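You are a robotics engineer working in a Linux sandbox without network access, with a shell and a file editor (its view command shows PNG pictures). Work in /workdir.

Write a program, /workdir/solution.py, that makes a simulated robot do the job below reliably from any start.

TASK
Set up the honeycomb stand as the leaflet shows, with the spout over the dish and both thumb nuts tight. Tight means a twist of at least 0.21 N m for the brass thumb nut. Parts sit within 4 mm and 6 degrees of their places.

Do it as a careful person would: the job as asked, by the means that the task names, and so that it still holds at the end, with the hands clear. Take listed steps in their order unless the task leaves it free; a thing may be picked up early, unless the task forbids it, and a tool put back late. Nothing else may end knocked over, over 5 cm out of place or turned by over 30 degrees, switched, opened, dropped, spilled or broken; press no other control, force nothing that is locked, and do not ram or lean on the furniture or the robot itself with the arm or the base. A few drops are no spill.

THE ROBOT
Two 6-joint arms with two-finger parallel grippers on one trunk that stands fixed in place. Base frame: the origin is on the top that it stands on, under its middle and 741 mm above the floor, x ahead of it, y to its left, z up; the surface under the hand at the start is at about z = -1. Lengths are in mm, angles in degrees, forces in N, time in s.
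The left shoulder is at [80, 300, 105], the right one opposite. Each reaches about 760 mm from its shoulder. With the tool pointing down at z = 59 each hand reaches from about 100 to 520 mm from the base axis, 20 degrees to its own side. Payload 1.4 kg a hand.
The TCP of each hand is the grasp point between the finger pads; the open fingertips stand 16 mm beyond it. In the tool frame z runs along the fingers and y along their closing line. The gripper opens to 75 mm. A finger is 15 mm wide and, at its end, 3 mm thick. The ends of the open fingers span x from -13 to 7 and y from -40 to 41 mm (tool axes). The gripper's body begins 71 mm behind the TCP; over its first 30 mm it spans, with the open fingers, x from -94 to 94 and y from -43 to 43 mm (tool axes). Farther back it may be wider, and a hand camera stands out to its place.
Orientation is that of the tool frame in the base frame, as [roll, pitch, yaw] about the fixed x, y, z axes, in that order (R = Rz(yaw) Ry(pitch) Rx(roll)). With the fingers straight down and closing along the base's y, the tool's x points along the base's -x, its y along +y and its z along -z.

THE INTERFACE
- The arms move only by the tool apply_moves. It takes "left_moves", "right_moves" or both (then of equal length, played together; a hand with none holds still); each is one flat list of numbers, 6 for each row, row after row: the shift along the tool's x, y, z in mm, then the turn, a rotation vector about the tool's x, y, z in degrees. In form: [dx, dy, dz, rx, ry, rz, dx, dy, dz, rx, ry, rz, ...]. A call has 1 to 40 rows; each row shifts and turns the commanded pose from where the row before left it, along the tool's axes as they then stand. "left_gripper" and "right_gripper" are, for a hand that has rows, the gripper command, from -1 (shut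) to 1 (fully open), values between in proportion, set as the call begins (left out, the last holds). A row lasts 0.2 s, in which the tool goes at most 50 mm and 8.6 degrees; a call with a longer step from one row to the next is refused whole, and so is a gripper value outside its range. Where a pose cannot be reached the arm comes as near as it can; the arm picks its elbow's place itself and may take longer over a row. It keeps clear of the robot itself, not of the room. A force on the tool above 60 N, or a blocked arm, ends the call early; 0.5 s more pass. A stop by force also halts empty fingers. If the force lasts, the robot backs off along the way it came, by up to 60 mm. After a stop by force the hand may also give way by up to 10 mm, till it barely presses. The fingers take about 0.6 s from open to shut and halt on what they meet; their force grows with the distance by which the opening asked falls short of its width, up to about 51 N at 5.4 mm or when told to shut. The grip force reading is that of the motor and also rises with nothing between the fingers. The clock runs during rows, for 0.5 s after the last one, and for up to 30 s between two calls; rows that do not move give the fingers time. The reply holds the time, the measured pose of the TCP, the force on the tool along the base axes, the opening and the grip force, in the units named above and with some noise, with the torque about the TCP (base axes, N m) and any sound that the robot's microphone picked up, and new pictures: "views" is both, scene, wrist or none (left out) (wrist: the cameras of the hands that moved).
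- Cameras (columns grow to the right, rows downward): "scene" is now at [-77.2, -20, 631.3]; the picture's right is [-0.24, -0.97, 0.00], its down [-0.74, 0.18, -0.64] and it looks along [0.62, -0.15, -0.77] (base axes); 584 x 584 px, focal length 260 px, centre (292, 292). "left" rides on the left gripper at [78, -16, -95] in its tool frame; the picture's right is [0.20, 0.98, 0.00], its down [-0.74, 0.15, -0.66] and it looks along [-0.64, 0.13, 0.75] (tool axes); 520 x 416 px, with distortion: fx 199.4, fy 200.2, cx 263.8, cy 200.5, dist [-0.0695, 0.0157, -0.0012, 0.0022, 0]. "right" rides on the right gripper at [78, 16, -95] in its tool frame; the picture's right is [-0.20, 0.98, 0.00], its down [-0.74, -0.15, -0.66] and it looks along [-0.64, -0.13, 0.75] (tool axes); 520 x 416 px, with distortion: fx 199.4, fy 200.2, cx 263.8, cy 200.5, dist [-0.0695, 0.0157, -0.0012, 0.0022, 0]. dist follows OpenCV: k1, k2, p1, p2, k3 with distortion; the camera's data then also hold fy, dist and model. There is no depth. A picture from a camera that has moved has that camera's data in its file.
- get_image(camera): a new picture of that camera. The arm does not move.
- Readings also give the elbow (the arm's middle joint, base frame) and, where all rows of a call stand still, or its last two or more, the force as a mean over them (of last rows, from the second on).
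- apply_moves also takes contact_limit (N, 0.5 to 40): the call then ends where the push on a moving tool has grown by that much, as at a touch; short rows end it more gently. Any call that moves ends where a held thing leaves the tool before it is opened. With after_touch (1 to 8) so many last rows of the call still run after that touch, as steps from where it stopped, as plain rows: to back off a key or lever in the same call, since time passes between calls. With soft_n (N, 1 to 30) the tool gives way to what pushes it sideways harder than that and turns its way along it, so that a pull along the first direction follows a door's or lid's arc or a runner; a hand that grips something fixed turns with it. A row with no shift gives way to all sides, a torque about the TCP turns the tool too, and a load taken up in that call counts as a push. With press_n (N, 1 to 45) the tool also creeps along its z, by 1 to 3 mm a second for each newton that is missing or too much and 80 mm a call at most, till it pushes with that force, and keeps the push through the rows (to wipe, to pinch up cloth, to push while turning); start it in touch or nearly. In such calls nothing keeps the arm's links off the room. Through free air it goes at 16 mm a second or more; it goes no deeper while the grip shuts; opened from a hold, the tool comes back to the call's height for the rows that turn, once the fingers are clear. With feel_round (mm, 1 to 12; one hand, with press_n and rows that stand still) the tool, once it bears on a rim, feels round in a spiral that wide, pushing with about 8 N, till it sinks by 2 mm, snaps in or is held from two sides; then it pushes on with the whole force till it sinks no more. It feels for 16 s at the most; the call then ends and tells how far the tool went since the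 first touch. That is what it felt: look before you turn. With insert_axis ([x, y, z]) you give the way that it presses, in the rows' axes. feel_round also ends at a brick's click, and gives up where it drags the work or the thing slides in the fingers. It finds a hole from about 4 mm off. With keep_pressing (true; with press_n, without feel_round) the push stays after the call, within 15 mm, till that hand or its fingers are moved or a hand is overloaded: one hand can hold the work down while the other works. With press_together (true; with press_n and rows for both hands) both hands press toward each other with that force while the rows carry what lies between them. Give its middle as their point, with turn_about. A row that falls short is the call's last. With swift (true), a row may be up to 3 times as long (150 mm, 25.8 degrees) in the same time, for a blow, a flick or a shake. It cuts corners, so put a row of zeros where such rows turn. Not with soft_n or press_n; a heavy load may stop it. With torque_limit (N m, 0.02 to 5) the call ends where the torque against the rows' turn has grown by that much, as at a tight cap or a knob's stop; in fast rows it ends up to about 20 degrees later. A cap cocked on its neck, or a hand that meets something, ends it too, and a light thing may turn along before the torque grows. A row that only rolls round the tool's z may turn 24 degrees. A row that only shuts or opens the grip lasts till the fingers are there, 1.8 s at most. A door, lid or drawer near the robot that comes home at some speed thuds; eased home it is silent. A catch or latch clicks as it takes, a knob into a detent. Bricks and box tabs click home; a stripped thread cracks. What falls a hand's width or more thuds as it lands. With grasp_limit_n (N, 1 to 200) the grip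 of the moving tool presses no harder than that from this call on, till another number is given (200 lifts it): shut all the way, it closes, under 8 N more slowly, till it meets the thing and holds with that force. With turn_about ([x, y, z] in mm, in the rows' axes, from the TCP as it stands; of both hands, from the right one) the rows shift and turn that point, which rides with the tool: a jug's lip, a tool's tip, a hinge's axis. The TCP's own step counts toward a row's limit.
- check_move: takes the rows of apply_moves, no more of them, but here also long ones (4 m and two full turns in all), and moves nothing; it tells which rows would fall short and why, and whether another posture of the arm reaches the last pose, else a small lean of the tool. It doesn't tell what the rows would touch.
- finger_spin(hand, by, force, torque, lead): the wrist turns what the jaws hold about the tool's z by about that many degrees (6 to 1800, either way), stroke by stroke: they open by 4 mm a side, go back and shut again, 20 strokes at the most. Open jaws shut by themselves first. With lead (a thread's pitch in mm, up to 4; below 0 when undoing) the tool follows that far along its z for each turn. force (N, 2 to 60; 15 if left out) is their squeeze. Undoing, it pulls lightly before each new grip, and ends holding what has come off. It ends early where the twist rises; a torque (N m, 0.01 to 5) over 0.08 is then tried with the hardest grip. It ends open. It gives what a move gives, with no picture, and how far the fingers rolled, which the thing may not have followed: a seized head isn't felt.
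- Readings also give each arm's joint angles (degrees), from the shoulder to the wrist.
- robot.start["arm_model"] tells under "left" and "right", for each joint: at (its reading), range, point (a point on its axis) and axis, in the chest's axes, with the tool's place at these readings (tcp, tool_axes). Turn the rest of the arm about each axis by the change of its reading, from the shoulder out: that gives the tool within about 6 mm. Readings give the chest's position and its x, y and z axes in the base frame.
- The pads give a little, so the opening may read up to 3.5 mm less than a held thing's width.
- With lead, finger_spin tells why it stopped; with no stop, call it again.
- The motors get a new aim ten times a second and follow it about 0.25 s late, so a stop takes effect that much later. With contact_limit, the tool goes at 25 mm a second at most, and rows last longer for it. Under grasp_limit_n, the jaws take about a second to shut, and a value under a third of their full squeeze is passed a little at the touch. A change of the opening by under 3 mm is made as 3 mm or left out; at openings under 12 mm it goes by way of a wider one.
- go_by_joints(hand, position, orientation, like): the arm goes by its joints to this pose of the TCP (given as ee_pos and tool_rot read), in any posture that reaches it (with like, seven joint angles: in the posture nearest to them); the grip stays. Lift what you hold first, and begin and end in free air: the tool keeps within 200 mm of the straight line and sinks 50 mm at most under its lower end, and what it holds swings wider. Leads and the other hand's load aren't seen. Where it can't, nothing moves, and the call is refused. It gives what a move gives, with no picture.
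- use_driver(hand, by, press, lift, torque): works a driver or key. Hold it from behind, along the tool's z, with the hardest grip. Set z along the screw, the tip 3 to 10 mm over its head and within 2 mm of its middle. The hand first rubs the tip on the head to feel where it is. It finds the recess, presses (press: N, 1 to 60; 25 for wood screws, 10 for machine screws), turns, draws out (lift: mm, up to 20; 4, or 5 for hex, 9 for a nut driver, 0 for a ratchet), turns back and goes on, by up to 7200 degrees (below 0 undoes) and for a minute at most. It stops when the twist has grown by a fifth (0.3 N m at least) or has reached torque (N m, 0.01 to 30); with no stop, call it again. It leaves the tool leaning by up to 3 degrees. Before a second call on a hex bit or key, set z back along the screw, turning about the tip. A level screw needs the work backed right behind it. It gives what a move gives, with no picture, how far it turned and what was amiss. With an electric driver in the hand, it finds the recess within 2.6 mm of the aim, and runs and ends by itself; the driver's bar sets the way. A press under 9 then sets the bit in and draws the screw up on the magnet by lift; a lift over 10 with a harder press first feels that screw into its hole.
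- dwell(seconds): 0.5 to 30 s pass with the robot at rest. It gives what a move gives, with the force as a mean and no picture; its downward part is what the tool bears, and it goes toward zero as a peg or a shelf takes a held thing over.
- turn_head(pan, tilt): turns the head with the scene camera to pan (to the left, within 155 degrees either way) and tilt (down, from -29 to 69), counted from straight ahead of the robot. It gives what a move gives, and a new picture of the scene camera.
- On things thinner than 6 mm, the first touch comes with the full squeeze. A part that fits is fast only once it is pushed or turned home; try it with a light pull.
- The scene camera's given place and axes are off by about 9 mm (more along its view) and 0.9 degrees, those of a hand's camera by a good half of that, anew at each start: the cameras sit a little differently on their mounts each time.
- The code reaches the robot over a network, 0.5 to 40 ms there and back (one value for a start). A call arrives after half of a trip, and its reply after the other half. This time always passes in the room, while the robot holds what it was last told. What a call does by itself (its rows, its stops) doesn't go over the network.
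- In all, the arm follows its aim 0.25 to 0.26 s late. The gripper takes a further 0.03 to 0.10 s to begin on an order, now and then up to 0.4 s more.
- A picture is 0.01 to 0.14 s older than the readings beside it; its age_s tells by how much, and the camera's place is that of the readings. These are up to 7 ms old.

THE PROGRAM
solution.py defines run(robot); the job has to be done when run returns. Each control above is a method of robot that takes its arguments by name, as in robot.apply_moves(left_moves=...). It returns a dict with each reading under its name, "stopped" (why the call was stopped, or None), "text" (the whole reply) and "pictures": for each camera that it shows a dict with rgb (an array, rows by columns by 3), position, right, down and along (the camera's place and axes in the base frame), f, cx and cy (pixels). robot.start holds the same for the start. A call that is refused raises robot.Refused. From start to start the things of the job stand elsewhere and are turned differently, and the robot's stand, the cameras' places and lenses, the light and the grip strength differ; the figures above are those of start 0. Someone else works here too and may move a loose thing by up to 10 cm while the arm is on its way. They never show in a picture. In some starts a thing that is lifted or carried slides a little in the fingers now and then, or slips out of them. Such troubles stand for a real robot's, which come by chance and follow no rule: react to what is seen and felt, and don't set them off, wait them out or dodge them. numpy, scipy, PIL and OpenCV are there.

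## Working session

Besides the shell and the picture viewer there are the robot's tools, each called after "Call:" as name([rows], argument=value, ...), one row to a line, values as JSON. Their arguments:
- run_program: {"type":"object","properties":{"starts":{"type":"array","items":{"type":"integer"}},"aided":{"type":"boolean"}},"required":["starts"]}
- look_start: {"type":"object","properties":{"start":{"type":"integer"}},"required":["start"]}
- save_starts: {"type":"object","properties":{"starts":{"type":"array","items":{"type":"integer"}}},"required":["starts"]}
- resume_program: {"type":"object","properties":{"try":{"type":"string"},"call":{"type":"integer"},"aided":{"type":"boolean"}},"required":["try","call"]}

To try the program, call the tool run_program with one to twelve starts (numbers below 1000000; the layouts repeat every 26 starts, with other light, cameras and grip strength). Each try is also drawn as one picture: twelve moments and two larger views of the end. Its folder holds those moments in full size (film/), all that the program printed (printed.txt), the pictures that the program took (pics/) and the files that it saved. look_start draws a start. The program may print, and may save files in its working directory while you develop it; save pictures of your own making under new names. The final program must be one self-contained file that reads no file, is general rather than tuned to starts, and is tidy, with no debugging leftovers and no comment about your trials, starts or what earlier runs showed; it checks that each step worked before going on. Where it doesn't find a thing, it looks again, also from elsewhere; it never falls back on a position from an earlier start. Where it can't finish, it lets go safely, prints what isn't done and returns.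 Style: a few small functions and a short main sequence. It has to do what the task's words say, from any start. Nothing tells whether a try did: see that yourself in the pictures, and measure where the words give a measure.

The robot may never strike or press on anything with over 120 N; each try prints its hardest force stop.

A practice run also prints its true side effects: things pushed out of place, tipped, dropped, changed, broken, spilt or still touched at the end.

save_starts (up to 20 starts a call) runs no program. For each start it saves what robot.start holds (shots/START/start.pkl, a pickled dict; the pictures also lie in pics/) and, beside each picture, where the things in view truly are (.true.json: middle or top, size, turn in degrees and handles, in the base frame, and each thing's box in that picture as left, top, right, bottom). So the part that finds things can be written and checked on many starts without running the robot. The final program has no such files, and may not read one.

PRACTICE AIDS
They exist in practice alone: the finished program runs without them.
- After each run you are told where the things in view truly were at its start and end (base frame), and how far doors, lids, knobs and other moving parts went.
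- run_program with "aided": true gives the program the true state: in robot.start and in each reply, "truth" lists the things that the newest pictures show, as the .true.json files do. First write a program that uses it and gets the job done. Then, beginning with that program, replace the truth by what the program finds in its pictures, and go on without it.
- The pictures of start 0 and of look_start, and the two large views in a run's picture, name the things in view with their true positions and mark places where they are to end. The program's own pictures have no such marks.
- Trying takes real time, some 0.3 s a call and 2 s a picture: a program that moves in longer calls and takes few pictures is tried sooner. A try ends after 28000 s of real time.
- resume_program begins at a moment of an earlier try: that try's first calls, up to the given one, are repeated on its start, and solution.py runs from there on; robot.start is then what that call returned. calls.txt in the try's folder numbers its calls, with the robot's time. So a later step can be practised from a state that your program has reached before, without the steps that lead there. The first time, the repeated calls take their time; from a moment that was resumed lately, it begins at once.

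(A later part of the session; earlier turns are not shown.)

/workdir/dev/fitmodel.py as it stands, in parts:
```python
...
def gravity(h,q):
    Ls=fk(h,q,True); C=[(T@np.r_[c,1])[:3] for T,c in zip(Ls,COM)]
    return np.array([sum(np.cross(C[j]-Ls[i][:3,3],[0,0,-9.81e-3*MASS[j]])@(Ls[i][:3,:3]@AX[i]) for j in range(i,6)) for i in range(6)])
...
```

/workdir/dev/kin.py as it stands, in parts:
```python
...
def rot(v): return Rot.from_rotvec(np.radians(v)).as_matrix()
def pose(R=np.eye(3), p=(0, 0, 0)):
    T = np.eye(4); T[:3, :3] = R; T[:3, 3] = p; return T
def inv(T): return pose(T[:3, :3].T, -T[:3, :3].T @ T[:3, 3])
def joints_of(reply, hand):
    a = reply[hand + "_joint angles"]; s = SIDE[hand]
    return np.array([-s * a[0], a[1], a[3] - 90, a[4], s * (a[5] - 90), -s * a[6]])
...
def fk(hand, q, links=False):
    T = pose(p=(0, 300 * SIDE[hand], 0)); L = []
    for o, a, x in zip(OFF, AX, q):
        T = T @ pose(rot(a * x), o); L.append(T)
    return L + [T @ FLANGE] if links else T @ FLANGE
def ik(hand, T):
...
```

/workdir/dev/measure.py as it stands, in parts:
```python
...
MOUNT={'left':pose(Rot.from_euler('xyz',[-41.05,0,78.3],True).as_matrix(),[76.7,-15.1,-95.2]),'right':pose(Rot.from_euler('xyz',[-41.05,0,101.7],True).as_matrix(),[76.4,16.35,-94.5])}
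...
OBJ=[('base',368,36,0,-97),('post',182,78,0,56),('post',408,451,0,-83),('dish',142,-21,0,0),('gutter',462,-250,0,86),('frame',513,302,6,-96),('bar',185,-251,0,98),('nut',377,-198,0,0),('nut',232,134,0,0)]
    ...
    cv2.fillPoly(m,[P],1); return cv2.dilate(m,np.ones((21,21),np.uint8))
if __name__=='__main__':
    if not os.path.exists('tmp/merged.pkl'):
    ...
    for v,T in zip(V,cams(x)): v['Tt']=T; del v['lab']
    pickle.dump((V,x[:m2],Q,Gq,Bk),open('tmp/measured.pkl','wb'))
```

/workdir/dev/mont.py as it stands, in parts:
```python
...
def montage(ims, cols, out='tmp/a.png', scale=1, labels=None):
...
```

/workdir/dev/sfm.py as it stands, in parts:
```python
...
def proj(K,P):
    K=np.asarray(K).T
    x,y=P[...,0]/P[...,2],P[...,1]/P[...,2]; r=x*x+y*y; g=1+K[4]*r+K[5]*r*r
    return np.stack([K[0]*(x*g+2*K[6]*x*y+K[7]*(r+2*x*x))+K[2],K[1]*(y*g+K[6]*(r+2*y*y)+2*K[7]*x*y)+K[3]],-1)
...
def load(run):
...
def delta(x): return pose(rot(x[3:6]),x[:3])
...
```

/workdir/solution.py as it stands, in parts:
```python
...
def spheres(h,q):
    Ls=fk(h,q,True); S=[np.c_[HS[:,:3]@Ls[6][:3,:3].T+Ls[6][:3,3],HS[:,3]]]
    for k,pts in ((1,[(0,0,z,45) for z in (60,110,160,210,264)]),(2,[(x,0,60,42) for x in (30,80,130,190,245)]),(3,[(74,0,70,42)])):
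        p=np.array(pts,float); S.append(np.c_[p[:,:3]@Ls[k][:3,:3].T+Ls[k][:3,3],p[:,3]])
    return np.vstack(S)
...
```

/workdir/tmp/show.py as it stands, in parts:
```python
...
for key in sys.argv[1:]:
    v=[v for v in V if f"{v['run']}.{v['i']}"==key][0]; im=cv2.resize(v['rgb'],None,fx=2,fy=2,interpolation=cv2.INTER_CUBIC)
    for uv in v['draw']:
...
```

View /workdir/tmp/a.png

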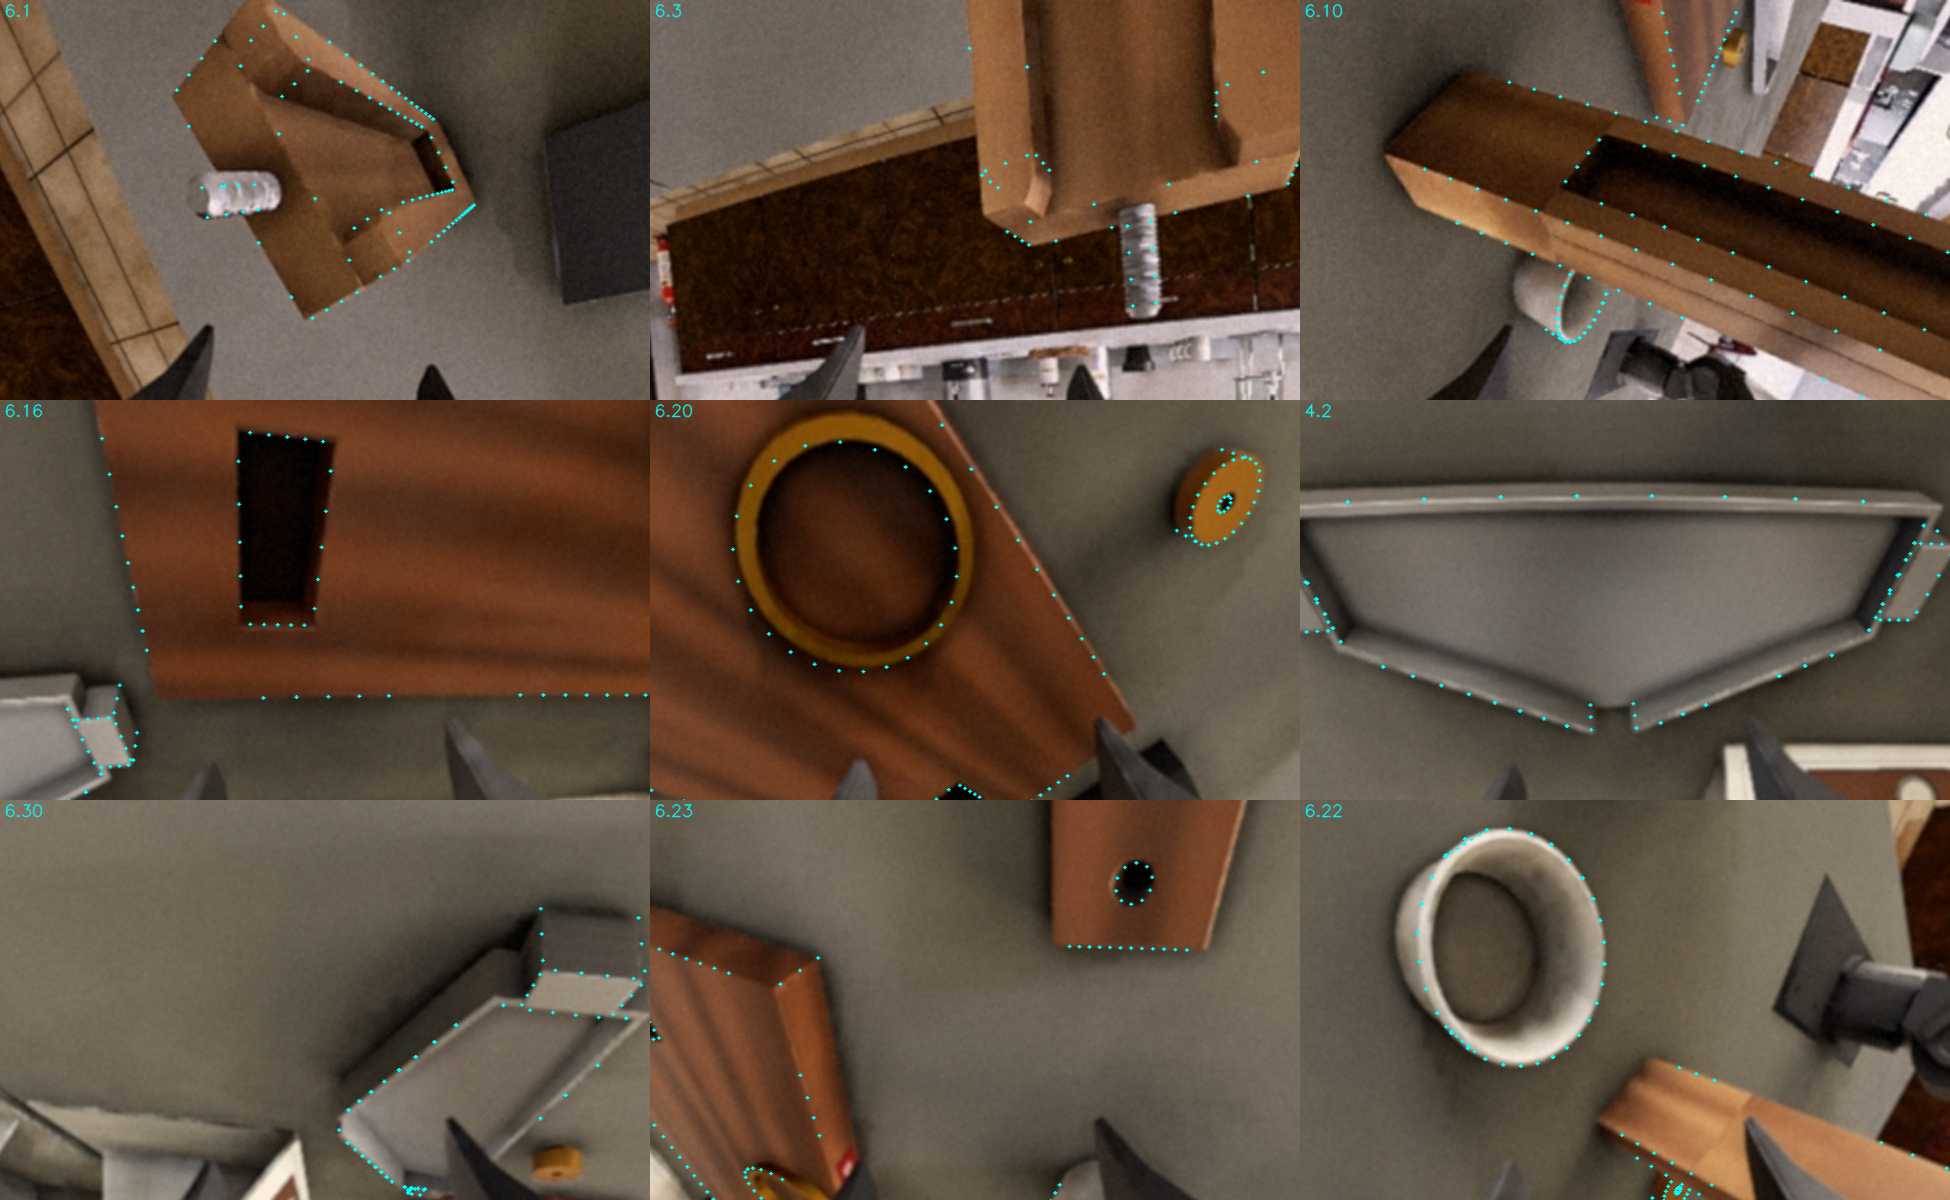

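```bash
cd /workdir; cat > tmp/ortho.py <<'E'
import sys; sys.path.insert(0,'dev')
from measure import *
V,x,Q,Gq,Bk=pickle.load(open('tmp/measured.pkl','rb')); n=len(V); m=42+6*n
O=np.array([o[1:] for o in OBJ],float)+x[m:m+36].reshape(-1,4); To=[pose(rot([0,0,o[3]]),o[:3]) for o in O]
def view(key): return [v for v in V if f"{v['run']}.{v['i']}"==key][0]
def ortho(v,T,ax,val,ur,vr,px=600,step=5,gain=1):
    if isinstance(v,str): v=view(v)
    s=px/max(ur[1]-ur[0],vr[1]-vr[0]); u=np.arange(ur[0],ur[1],1/s); w=np.arange(vr[1],vr[0],-1/s); U,W=np.meshgrid(u,w)
    P=np.insert(np.stack([U,W],-1),ax,val,-1); A=inv(v['Tt'])@T
    im=cv2.remap(v['rgb'],(proj(v['K'],P@A[:3,:3].T+A[:3,3])-.5).astype(np.float32),None,cv2.INTER_CUBIC); im=(255*(im/255.)**(1/gain)).astype(np.uint8)
    for a in range(int(np.ceil(ur[0]/step))*step,int(ur[1]),step):
        for b in range(int(np.ceil(vr[0]/step))*step,int(vr[1]),step): cv2.circle(im,(int(round((a-ur[0])*s)),int(round((vr[1]-b)*s))),1,(0,255,255),-1)
        if a%(2*step)==0: cv2.putText(im,str(a),(int((a-ur[0])*s)-10,im.shape[0]-3),0,.4,(0,255,0))
    for b in range(int(np.ceil(vr[0]/step))*step,int(vr[1]),step):
        if b%(2*step)==0: cv2.putText(im,str(b),(0,int((vr[1]-b)*s)+4),0,.4,(0,255,0))
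    return im
def true_tcp(h,q):
    k=h=='right'; return delta(x[30+6*k:36+6*k])@fk(h,q+x[12*k:12*k+6]+x[24:30]*gravity(h,q))
def true_view(v):
    k=v['cam']=='right'; v['Tt']=true_tcp(v['cam'],ik(v['cam'],v['T']@inv(MOUNT[v['cam']])))@MOUNT[v['cam']]@delta(x[12*k+6:12*k+12]); return v
if __name__=='__main__':
    V6={v['i']:true_view(v) for v in load('runs/006_start9')[1] if v['cam']!='scene'}
    H=lambda i: true_tcp('right',joints_of(V6[i]['r']['read'],'right'))
    montage([ortho('6.1',To[2],2,190,(-30,30),(-30,30)),ortho('6.3',To[2],0,11,(-30,30),(155,215)),ortho('6.20',To[0],2,34,(-40,40),(-78,2)),
      ortho(V6[33],H(33),1,-35,(-130,110),(-210,30),step=10,gain=1.8),ortho(V6[35],H(35),0,0,(-120,120),(-210,30),step=10,gain=1.8),ortho('4.3',To[4],2,22,(-110,10),(-60,60))],3)
    montage([ortho(V6[39],H(39),1,0,(-180,120),(-270,30),step=10,gain=1.8),ortho(V6[37],H(37),0,-70,(-120,120),(-210,30),step=10,gain=1.8),ortho(V6[41],np.eye(4),1,0,(-250,350),(-20,580),step=20,gain=1.5),
      ortho(V6[41],np.eye(4),2,0,(-100,300),(-500,-100),step=20,gain=1.5),ortho(V6[33],np.eye(4),1,-290,(0,500),(0,500),step=20,gain=1.5),ortho(V6[21],np.eye(4),1,300,(-60,180),(-20,220),step=10,gain=1.8)],3,out='tmp/b.png')
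E
python3 tmp/ortho.py
```

```text
(no output)
```

View /workdir/tmp/a.png

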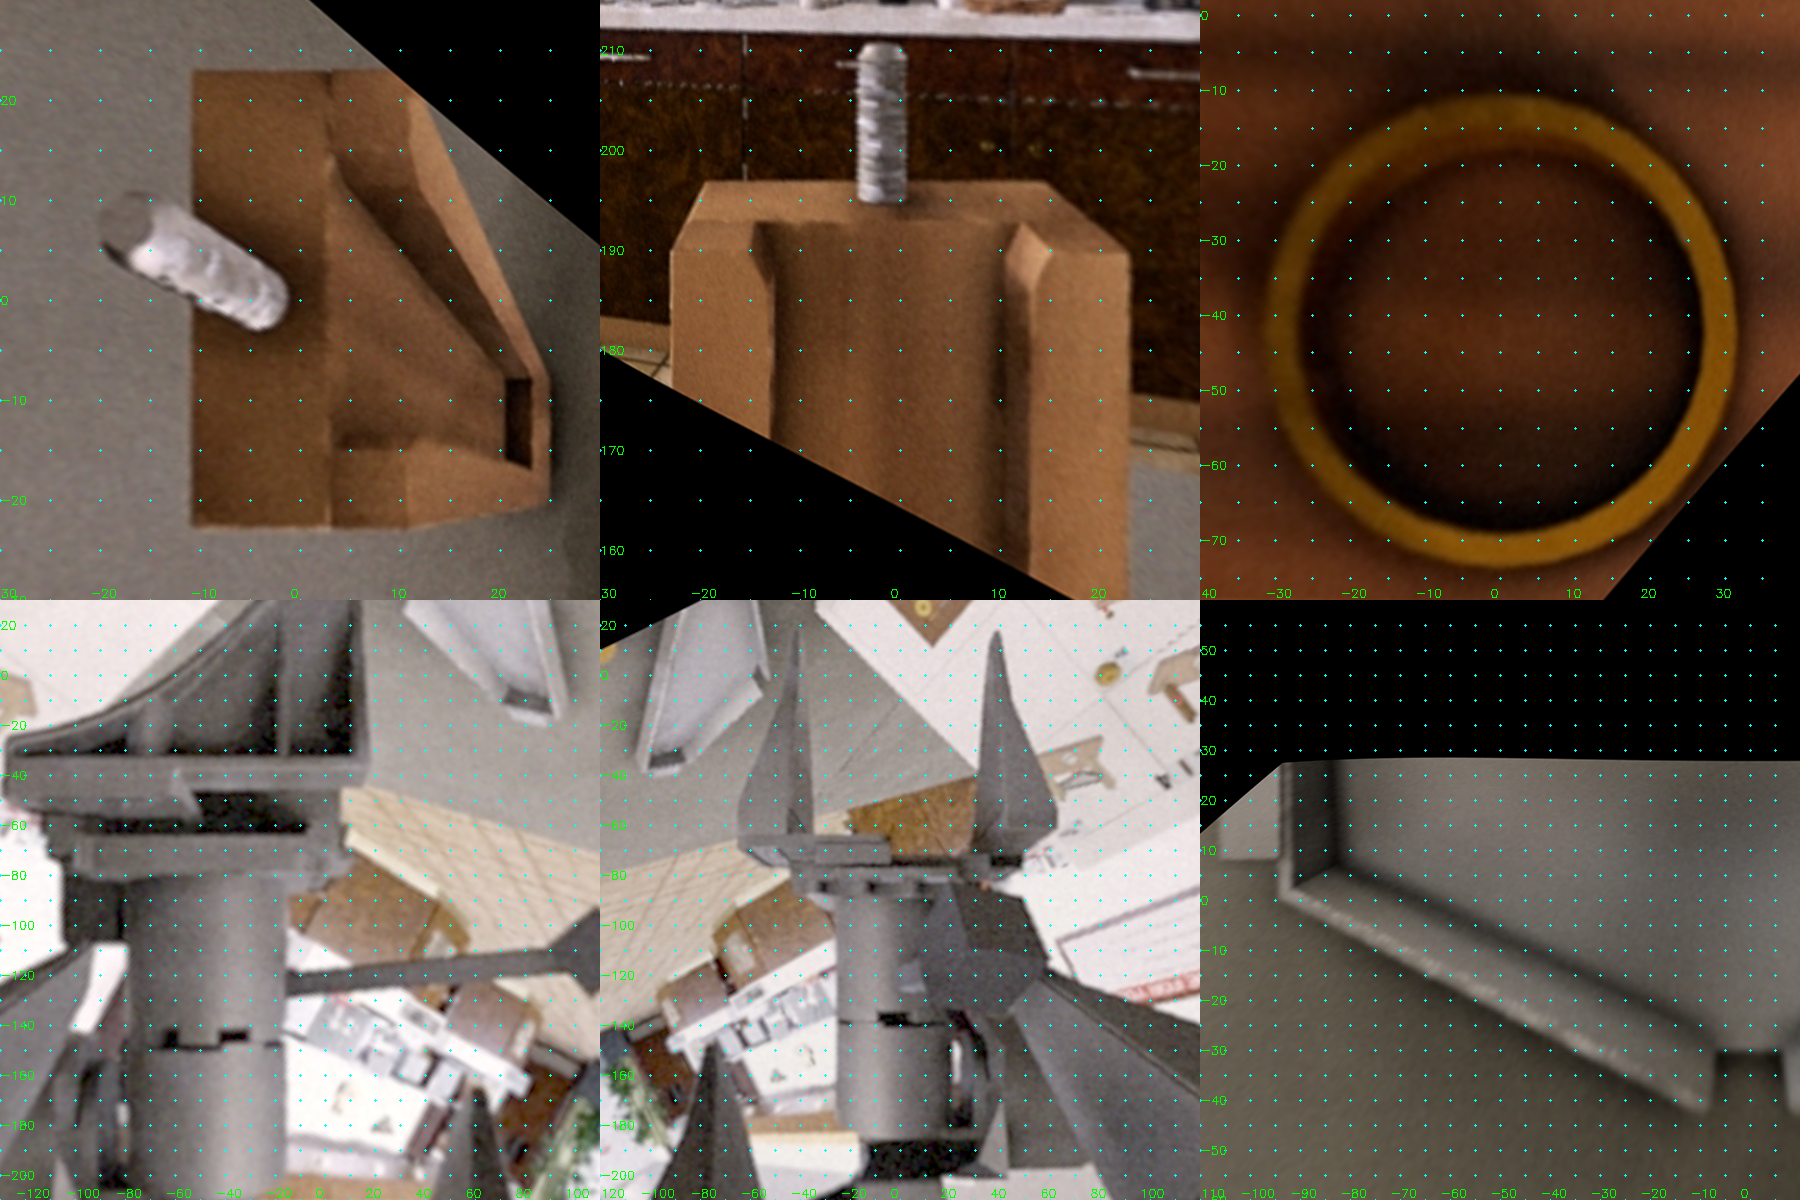

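View /workdir/tmp/b.png

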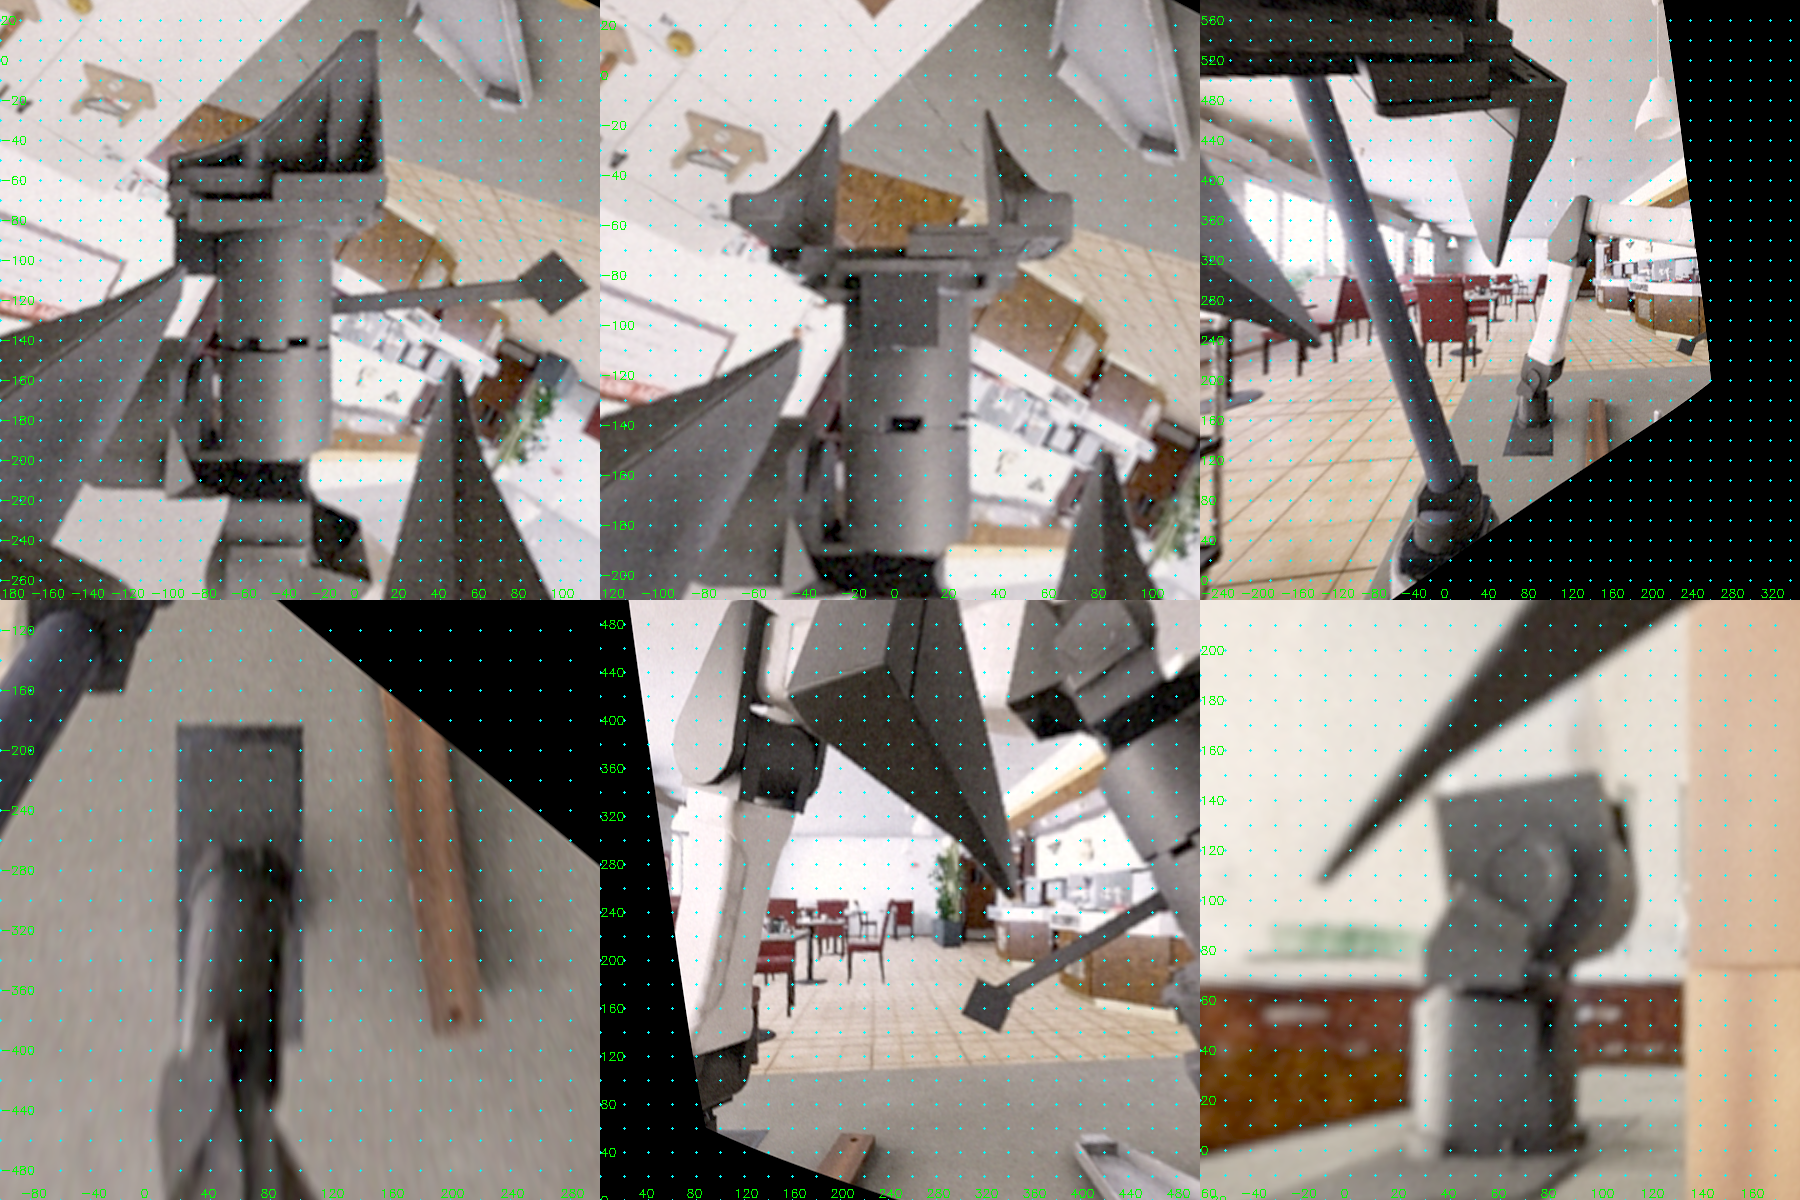

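```bash
cd /workdir; mkdir -p src
cat > src/10_geometry.py <<'E'
"""Sets up the honeycomb stand: dish, posts, gutter, comb frame, top bar and thumb nuts.

The robot calibrates its arms and cameras on what it sees, finds the parts by their edges, plans
grasps and paths on box models, and steers each part home with both hand cameras.
Lengths are in mm, angles in degrees. Poses are 4 x 4 matrices in a frame with the table at z = 0.
"""
import itertools

import cv2
import numpy as np
from scipy.spatial.transform import Rotation

cv2.setNumThreads(1)
RNG = np.random.default_rng(0)
X, Y, Z = np.eye(3)


class Trouble(Exception):
    """A step did not work."""


# ---------------------------------------------------------------- poses

def pose(shift=(0, 0, 0), turn=(0, 0, 0)):
    """Poses from shifts and rotation vectors; both may be stacked."""
    shift, turn = np.broadcast_arrays(np.asarray(shift, float), np.radians(turn))
    T = np.zeros(shift.shape[:-1] + (4, 4))
    T[..., :3, :3] = Rotation.from_rotvec(turn.reshape(-1, 3).copy()).as_matrix().reshape(T.shape[:-2] + (3, 3))
    T[..., :3, 3], T[..., 3, 3] = shift, 1
    return T


def shifted(axis, by):
    return pose(np.multiply.outer(by, axis))


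def turned(axis, by):
    return pose(turn=np.multiply.outer(by, axis))


def inv(T):
    out = np.zeros_like(T)
    out[..., :3, :3] = np.swapaxes(T[..., :3, :3], -1, -2)
    out[..., :3, 3:], out[..., 3, 3] = -out[..., :3, :3] @ T[..., :3, 3:], 1
    return out


def apply(T, points):
    return np.asarray(points) @ np.swapaxes(T[..., :3, :3], -1, -2) + (T[..., None, :3, 3] if T.ndim > 2 else T[:3, 3])


def twist(T):
    """Shift and rotation vector of one pose."""
    return np.r_[T[:3, 3], Rotation.from_matrix(T[:3, :3]).as_rotvec(degrees=True)]


def norm(v):
    return np.linalg.norm(v, axis=-1)


def unit(v):
    return v / (norm(v)[..., None] + 1e-12)


def line(A, B, mm, degrees=4):
    """Poses from just after A to B in even steps."""
    d = twist(inv(A) @ B)
    n = int(max(norm(d[:3]) / mm, norm(d[3:]) / degrees)) + 1
    share = np.arange(1, n + 1)[:, None] / n
    return A @ pose(share * d[:3], share * d[3:])


# ---------------------------------------------------------------- kinematics

SIDE = {"left": 1, "right": -1}
LINKS = np.array([(60, 0, 64), (20, 0, 41), (0, 0, 264), (245, 0, 60), (74, 0, 0), (0, 0, 0)], float)
AXES = [2, 1, 1, 1, 2, 0]
RANGE = np.array([(-145, 145), (-70, 115), (-70, 85), (-88, 88), (-80, 80), (-118, 118)], float)
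FLANGE = pose((166.25, 0, -44), (0, 90, 0))
MASSES = np.array([0.1, 1.24, 0.85, 0.46, 0.35, 0.5])
MASS_CENTRES = np.array([(0, 0, 20), (0, 0, 132), (120, 0, 55), (50, 0, 20), (30, 0, 0), (85, 0, -10)], float)
GIVE = np.array([0, 0.06, 0.07, 0.25, 0.9, 0.8])  # degrees per N m that the motors don't see


def frames(hand, q):
    """Frames of the six links and the tool for (stacked) joint angles."""
    q = np.radians(q)
    T, out = shifted(Y, 300 * SIDE[hand]), []
    for k, (link, axis) in enumerate(zip(LINKS, AXES)):
        S = np.tile(np.eye(4), q.shape[:-1] + (1, 1))
        a, b = (axis + 1) % 3, (axis + 2) % 3
        S[..., a, a] = S[..., b, b] = np.cos(q[..., k])
        S[..., b, a], S[..., a, b], S[..., :3, 3] = np.sin(q[..., k]), -np.sin(q[..., k]), link
        T = T @ S
        out.append(T)
    return np.stack(out + [T @ FLANGE], -3)


def angles(hand, T):
    """Joint angles for (stacked) tool poses; out of reach, the elbow leaves its range."""
    W = T @ inv(FLANGE)
    x, y, z = np.moveaxis(W[..., :3, 3] - (60, 300 * SIDE[hand], 105), -1, 0)
    swing = np.arctan2(y, x)
    c, s = np.cos(swing)[..., None], np.sin(swing)[..., None]
    ahead, across = c * W[..., 0, :3] + s * W[..., 1, :3], c * W[..., 1, :3] - s * W[..., 0, :3]
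    pitch = np.arctan2(-W[..., 2, 0], ahead[..., 0])
    r, z = np.hypot(x, y) - 20 - 74 * np.cos(pitch), z + 74 * np.sin(pitch)
    upper, fore, far = 264, np.hypot(245, 60), np.hypot(r, z)
    shoulder = np.arctan2(r, z) - np.arccos(np.clip((upper ** 2 + far ** 2 - fore ** 2) / (2 * upper * far), -1, 1))
    slope = np.arctan2(upper * np.cos(shoulder) - z, r - upper * np.sin(shoulder)) + np.arctan2(60, 245)
    return np.degrees(np.stack([swing, shoulder, slope - shoulder, pitch - slope,
                                np.arcsin(np.clip(across[..., 0], -1, 1)),
                                np.arctan2(-across[..., 2], across[..., 1])], -1))


def leeway(q):
    """Degrees to the nearest joint limit."""
    return np.minimum(q - RANGE[:, 0], RANGE[:, 1] - q).min(-1)


def sag(q):
    """How far each joint gives under the arm's weight."""
    F = frames("left", q)[..., :6, :3, :]
    centres = np.einsum("...kij,kj->...ki", F[..., :3], MASS_CENTRES) + F[..., 3]
    beyond = np.triu(np.ones((6, 6))) * MASSES
    lever = beyond @ centres - beyond.sum(1)[:, None] * F[..., 3]
    axes = np.einsum("...kij,kj->...ki", F[..., :3], np.eye(3)[AXES])
    return GIVE * 9.81e-3 * (lever[..., 0] * axes[..., 1] - lever[..., 1] * axes[..., 0])


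def beads(*chains):
    """Overlapping spheres (x, y, z, radius) along chains of such spheres."""
    out = []
    for chain in chains:
        chain = np.array(chain, float)
        out.append(chain[:1])
        for a, b in zip(chain, chain[1:]):
            out.append(np.linspace(a, b, int(norm((b - a)[:3]) / max(0.65 * (a[3] + b[3]), 10)) + 2)[1:])
    return np.vstack(out)


FINGER = beads([(4, 2, 13, 3), (-5, 12, -57, 13), (-82, 13, -59, 13), (-38, 9, -32, 9), (-1, 2, 11, 3)],
               [(-18, 9, -28, 9)])
PALM = beads(*[[(-1, y, -75, 12), (-83, y, -75, 12)] for y in (-28, 0, 28)],
             [(-44, 0, -105, 31), (-44, 0, -185, 34)], [(-82, 0, -97, 14)])
CAMERA = beads([(-8, -5, -122, 7), (66, -15, -114, 7)], [(89, -18, -109, 19)])
LIMBS = {0: beads([(15, 0, 41, 50)]), 1: beads([(0, 0, 60, 38), (0, 0, 264, 40)]),
         2: beads([(25, 0, 55, 40), (245, 0, 60, 36)]), 3: beads([(40, 0, 40, 30), (74, 0, 65, 38)])}


def hand_spheres(hand, opening):
    """The hand in its tool frame: the fingers first, then body and camera."""
    finger = FINGER + (0, opening / 2, 0, 0)
    return np.vstack([finger, finger * (1, -1, 1, 1), PALM, CAMERA * (1, SIDE[hand], 1, 1)])
E
cat > tmp/feas.py <<'E'
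exec(open('src/10_geometry.py').read())
import json,sys
np.set_printoptions(precision=1,suppress=True,linewidth=200)
def bx(x0,x1,y0,y1,z0,z1): return (pose(((x0+x1)/2,(y0+y1)/2,(z0+z1)/2)),np.abs([x1-x0,y1-y0,z1-z0])/2)
def dist(S,r,B): return np.min([(norm(np.maximum(np.abs(apply(inv(T),S))-h,0))-r).min(-1) for T,h in B],0)
def grasps(c,y,phis):
    y=unit(np.array(y,float)); out=[]
    for s in(1,-1):
        T=pose(c); T[:3,:3]=np.c_[np.cross(s*y,-Z),s*y,-Z]; out.append(T@turned(Y,-np.array(phis,float))@shifted(Z,-8))
    return np.concatenate(out),[(c,s,p) for s in(1,-1) for p in phis]
def fam(L):
    r=[grasps(*a) for a in L]; return np.concatenate([a for a,b in r]),sum([b for a,b in r],[])
ph=list(range(-70,71,5))
V=lambda s,x:((s*x,-42+(x-10)*43/84,12),(s*43,-84,0),ph)
F={'gutter':(fam([((x,42,12),Y,ph) for x in(-60,-30,0,30,60)]+[V(s,x) for s in(1,-1) for x in(22,45,65)]),pose((0,8,74)),132,16),
   'frame':(fam([((x,0,92),Y,ph) for x in(0,)]),pose((0,29,96)),110,36),
   'bar':(fam([((0,0,9),Y,ph)]),pose((0,29,198)),28,48)}
for s in range(26):
    th={}
    for c in ('scene','left','right'):
        for t in json.load(open(f'shots/{s}/pics/000_{c}.true.json'))['things']: th[t['name']]=t
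    b=th['honeycomb stand base']; Tb=pose(b['centre'][:2]+[0],Z*b['yaw'])
    B=[(Tb@T,h) for T,h in[bx(-150,150,-79,79,0,28),bx(-30,30,-72,-12,0,62)]+[bx(k*99,k*121,6,52,0,198) for k in(1,-1)]+[bx(k*111,k*117,26,32,0,217) for k in(1,-1)]]
    if 'honeycomb stand leaflet' in th:
        l=th['honeycomb stand leaflet']; B.append((pose(l['centre'],Z*l['yaw'])@pose((0,-25,0),X*-25),np.array([210,12,150])))
    out=f"{s:2d} {b['centre'][:2]} {b['yaw']:5.0f}"
    for name,((G,lab),Tg,up,op) in F.items():
        for h in SIDE:
            H=hand_spheres(h,op); table=(apply(G,H[:,:3])[...,2]-H[:,3]).min(-1)>0
            T=shifted(Z,np.linspace(0,up,8))[:,None]@Tb@Tg@G; q=angles(h,T); lw=leeway(q).min(0)
            d=dist(apply(T,H[:,:3]),H[:,3],B).min(0); Fr=frames(h,q)
            for k in(1,2,3): d=np.minimum(d,dist(apply(Fr[...,k,:,:],LIMBS[k][:,:3]),LIMBS[k][:,3],B).min(0))
            ok=table&(lw>2)&(d>4); sc=np.where(table,np.minimum(lw,d/2),-99); i=sc.argmax()
            out+=f" | {name[0]}{h[0].upper()} {ok.sum():2d} {sc[i]:3.0f} "+(f"x{lab[i][0][0]:3d}{'B' if lab[i][0][1]>40 else 'V'}" if name=='gutter' else '')+f"{lab[i][2]:4d}"
    for k in(1,-1):
        best=[]
        for h in SIDE:
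            H=hand_spheres(h,40); G=grasps((0,0,8),Y,list(range(-50,51,5)))[0][:21]
            T=Tb@pose((k*114,29,217))@turned(Z,np.arange(0,360,5.))[:,None]@G; q=angles(h,T)
            ok=(leeway(q)>2)&(dist(apply(shifted(Z,-7)@T,H[:,:3]),H[:,3],B[-1:])>5); ok=np.r_[ok,ok]; run=np.zeros(21);mx=run
            for o in ok: run=(run+5)*o; mx=np.maximum(mx,run)
            best.append(f"{int(mx.max())}@{mx.argmax()*5-50}")
        out+=' | n '+' '.join(best)
    print(out)
E
python3 tmp/feas.py
```

```text
 0 [355.0, -46.0]   -95 | gL 14  12 x 65V  50 | gR 17  12 x-65V  50 | fL  1   3   60 | fR  3   3   55 | bL  0  -4  -35 | bR  0  -2  -35 | n 65@50 130@45 | n 125@45 110@50
 1 [355.0, -239.0]   -85 | gL  0  -6 x  0B  50 | gR 27  12 x-65V  50 | fL  0  -6   30 | fR  0 -38  -45 | bL  0  -8   15 | bR  0 -17  -25 | n 0@-50 130@45 | n 90@50 130@50
 2 [263.0, 57.0]   -91 | gL 18  12 x 65V  50 | gR 16  12 x-65V  50 | fL  4   3   55 | fR  4   4   45 | bL  0  -1  -35 | bR  0 -20   15 | n 125@50 130@45 | n 120@40 95@50
 3 [307.0, -211.0]  -100 | gL  1   7 x 22V  50 | gR 19  12 x-65V  50 | fL  0   0   70 | fR  0 -15  -50 | bL  0 -11   15 | bR  0  -2  -35 | n 0@-50 120@45 | n 110@50 130@45
 4 [310.0, 244.0]   169 | gL 17  12 x-65V  50 | gR  0  -6 x 22V  25 | fL  6   6   40 | fR  0 -22   45 | bL  0  -1   15 | bR  0 -19  -35 | n 55@35 70@50 | n 130@50 0@-50
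 5 [319.0, -240.0]    13 | gL  0  -6 x-45V  35 | gR 17  12 x 65V  50 | fL  0 -23   40 | fR  6   6   35 | bL  0 -20  -35 | bR  0  -1   15 | n 0@-50 130@50 | n 70@50 65@35
 6 [367.0, 262.0]   -97 | gL 37  12 x 65V  50 | gR  0  -6 x 30B  20 | fL  0 -42    5 | fR  0  -6   30 | bL  0 -21  -10 | bR  0  -6   15 | n 130@45 75@50 | n 130@45 0@-50
 7 [320.0, 96.0]   -96 | gL 19  12 x 65V  50 | gR 12  12 x-65V  50 | fL  0   0   70 | fR  3   3   55 | bL  0   0  -30 | bR  0 -16   15 | n 130@50 130@50 | n 130@50 15@50
 8 [294.0, 35.0]    10 | gL  0   1 x 30B -20 | gR 16  12 x 65V  50 | fL  0   2   65 | fR  2   3   55 | bL  1   3  -30 | bR  0  -2  -35 | n 130@50 100@50 | n 125@45 130@45
 9 [368.0, 36.0]   -97 | gL 16  12 x 65V  50 | gR 13  12 x-65V  50 | fL  0   2   65 | fR  2   3   55 | bL  0  -1  -35 | bR  0 -16  -30 | n 110@50 130@50 | n 130@45 55@50
10 [257.0, 110.0]     5 | gL  0   0 x 65V -35 | gR 14  12 x 65V  50 | fL  2   3   60 | fR  0  -6   70 | bL  1   2  -30 | bR  0 -11  -35 | n 130@45 75@50 | n 90@40 125@50
11 [389.0, -26.0]    85 | gL  0   2 x-60B  40 | gR  0   2 x 60B  40 | fL  2   3   55 | fR  4   3   55 | bL  0  -3  -35 | bR  0  -8  -35 | n 130@50 110@50 | n 95@50 130@50
12 [324.0, -63.0]   -10 | gL  0  -1 x 60B  35 | gR 17  12 x 65V  50 | fL  3   3   55 | fR  1   3   60 | bL  0 -11  -35 | bR  1   4  -30 | n 95@50 120@50 | n 130@45 130@45
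13 [270.0, 117.0]    92 | gL  0   2 x-60B  40 | gR  0   2 x 60B  40 | fL  3   3   55 | fR  4   4   45 | bL  1   4  -30 | bR  0 -17   15 | n 90@35 65@50 | n 135@50 130@45
14 [339.0, 140.0]  -173 | gL 17  12 x-65V  50 | gR  0  -3 x-60B  50 | fL  4   4   45 | fR  0   2   65 | bL  0  -6  -35 | bR  0  -4  -30 | n 120@40 125@45 | n 125@50 35@50
15 [233.0, -57.0]  -127 | gL 16  12 x 65V  50 | gR 17  12 x-65V  50 | fL  0  -9   70 | fR  6   6   35 | bL  0  -4  -35 | bR  0  -2   15 | n 115@50 90@40 | n 135@50 130@50
16 [395.0, 205.0]   -78 | gL 18  12 x 65V  50 | gR  0  -6 x  0B  25 | fL  0 -10   70 | fR  0  -6   35 | bL  0  -1  -35 | bR  0  -9  -25 | n 125@50 65@50 | n 130@45 0@-50
17 [227.0, 42.0]   134 | gL 17  12 x-65V  50 | gR  2   4 x 60B -30 | fL  6   6   35 | fR  0 -16  -60 | bL  0  -3   15 | bR  0  -4  -35 | n 95@30 130@50 | n 130@50 130@45
18 [290.0, 113.0]   151 | gL 17  12 x-65V  50 | gR  0 -11 x 22V  50 | fL  6   6   35 | fR  0 -34    5 | bL  0  -2   15 | bR  0 -30    0 | n 95@40 125@50 | n 130@50 125@50
19 [302.0, 86.0]    90 | gL  0   2 x-60B  40 | gR  0   2 x 60B  40 | fL  3   3   55 | fR  4   4   45 | bL  1   2  -30 | bR  0 -19   15 | n 115@45 80@50 | n 130@45 130@45
20 [401.0, 99.0]   -92 | gL 16  12 x 65V  50 | gR  6  12 x-65V  50 | fL  0  -3   70 | fR  0   2   65 | bL  0  -2  -35 | bR  0 -14   15 | n 115@50 125@50 | n 130@50 0@-50
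21 [291.0, -58.0]     9 | gL  2   4 x 60B -30 | gR 17  12 x 65V  50 | fL  0  -8   70 | fR  4   4   45 | bL  0  -2  -35 | bR  0  -6  -35 | n 120@50 125@50 | n 130@50 120@35
22 [388.0, 107.0]  -102 | gL 16  12 x 65V  50 | gR  6  12 x-65V  50 | fL  0 -25  -65 | fR  1   3   60 | bL  0 -13  -35 | bR  0 -13   15 | n 125@50 125@50 | n 130@50 0@-50
23 [309.0, 10.0]    25 | gL  1   3 x 60B -30 | gR 16  12 x 65V  50 | fL  0 -24  -55 | fR  5   4   45 | bL  0  -8  -35 | bR  0 -21   15 | n 130@45 100@50 | n 130@45 125@40
24 [473.0, 82.0]  -145 | gL 12  12 x-65V  50 | gR  0  -4 x  0B  45 | fL  0  -9   70 | fR  1   3   60 | bL  0 -19  -35 | bR  0 -10   15 | n 120@50 125@50 | n 70@50 0@-50
25 [267.0, 146.0]   175 | gL 18  12 x-65V  50 | gR  0  -3 x-60B  50 | fL  4   4   45 | fR  0 -15  -70 | bL  0  -4  -35 | bR  0 -23  -35 | n 90@35 125@50 | n 130@45 100@50
```

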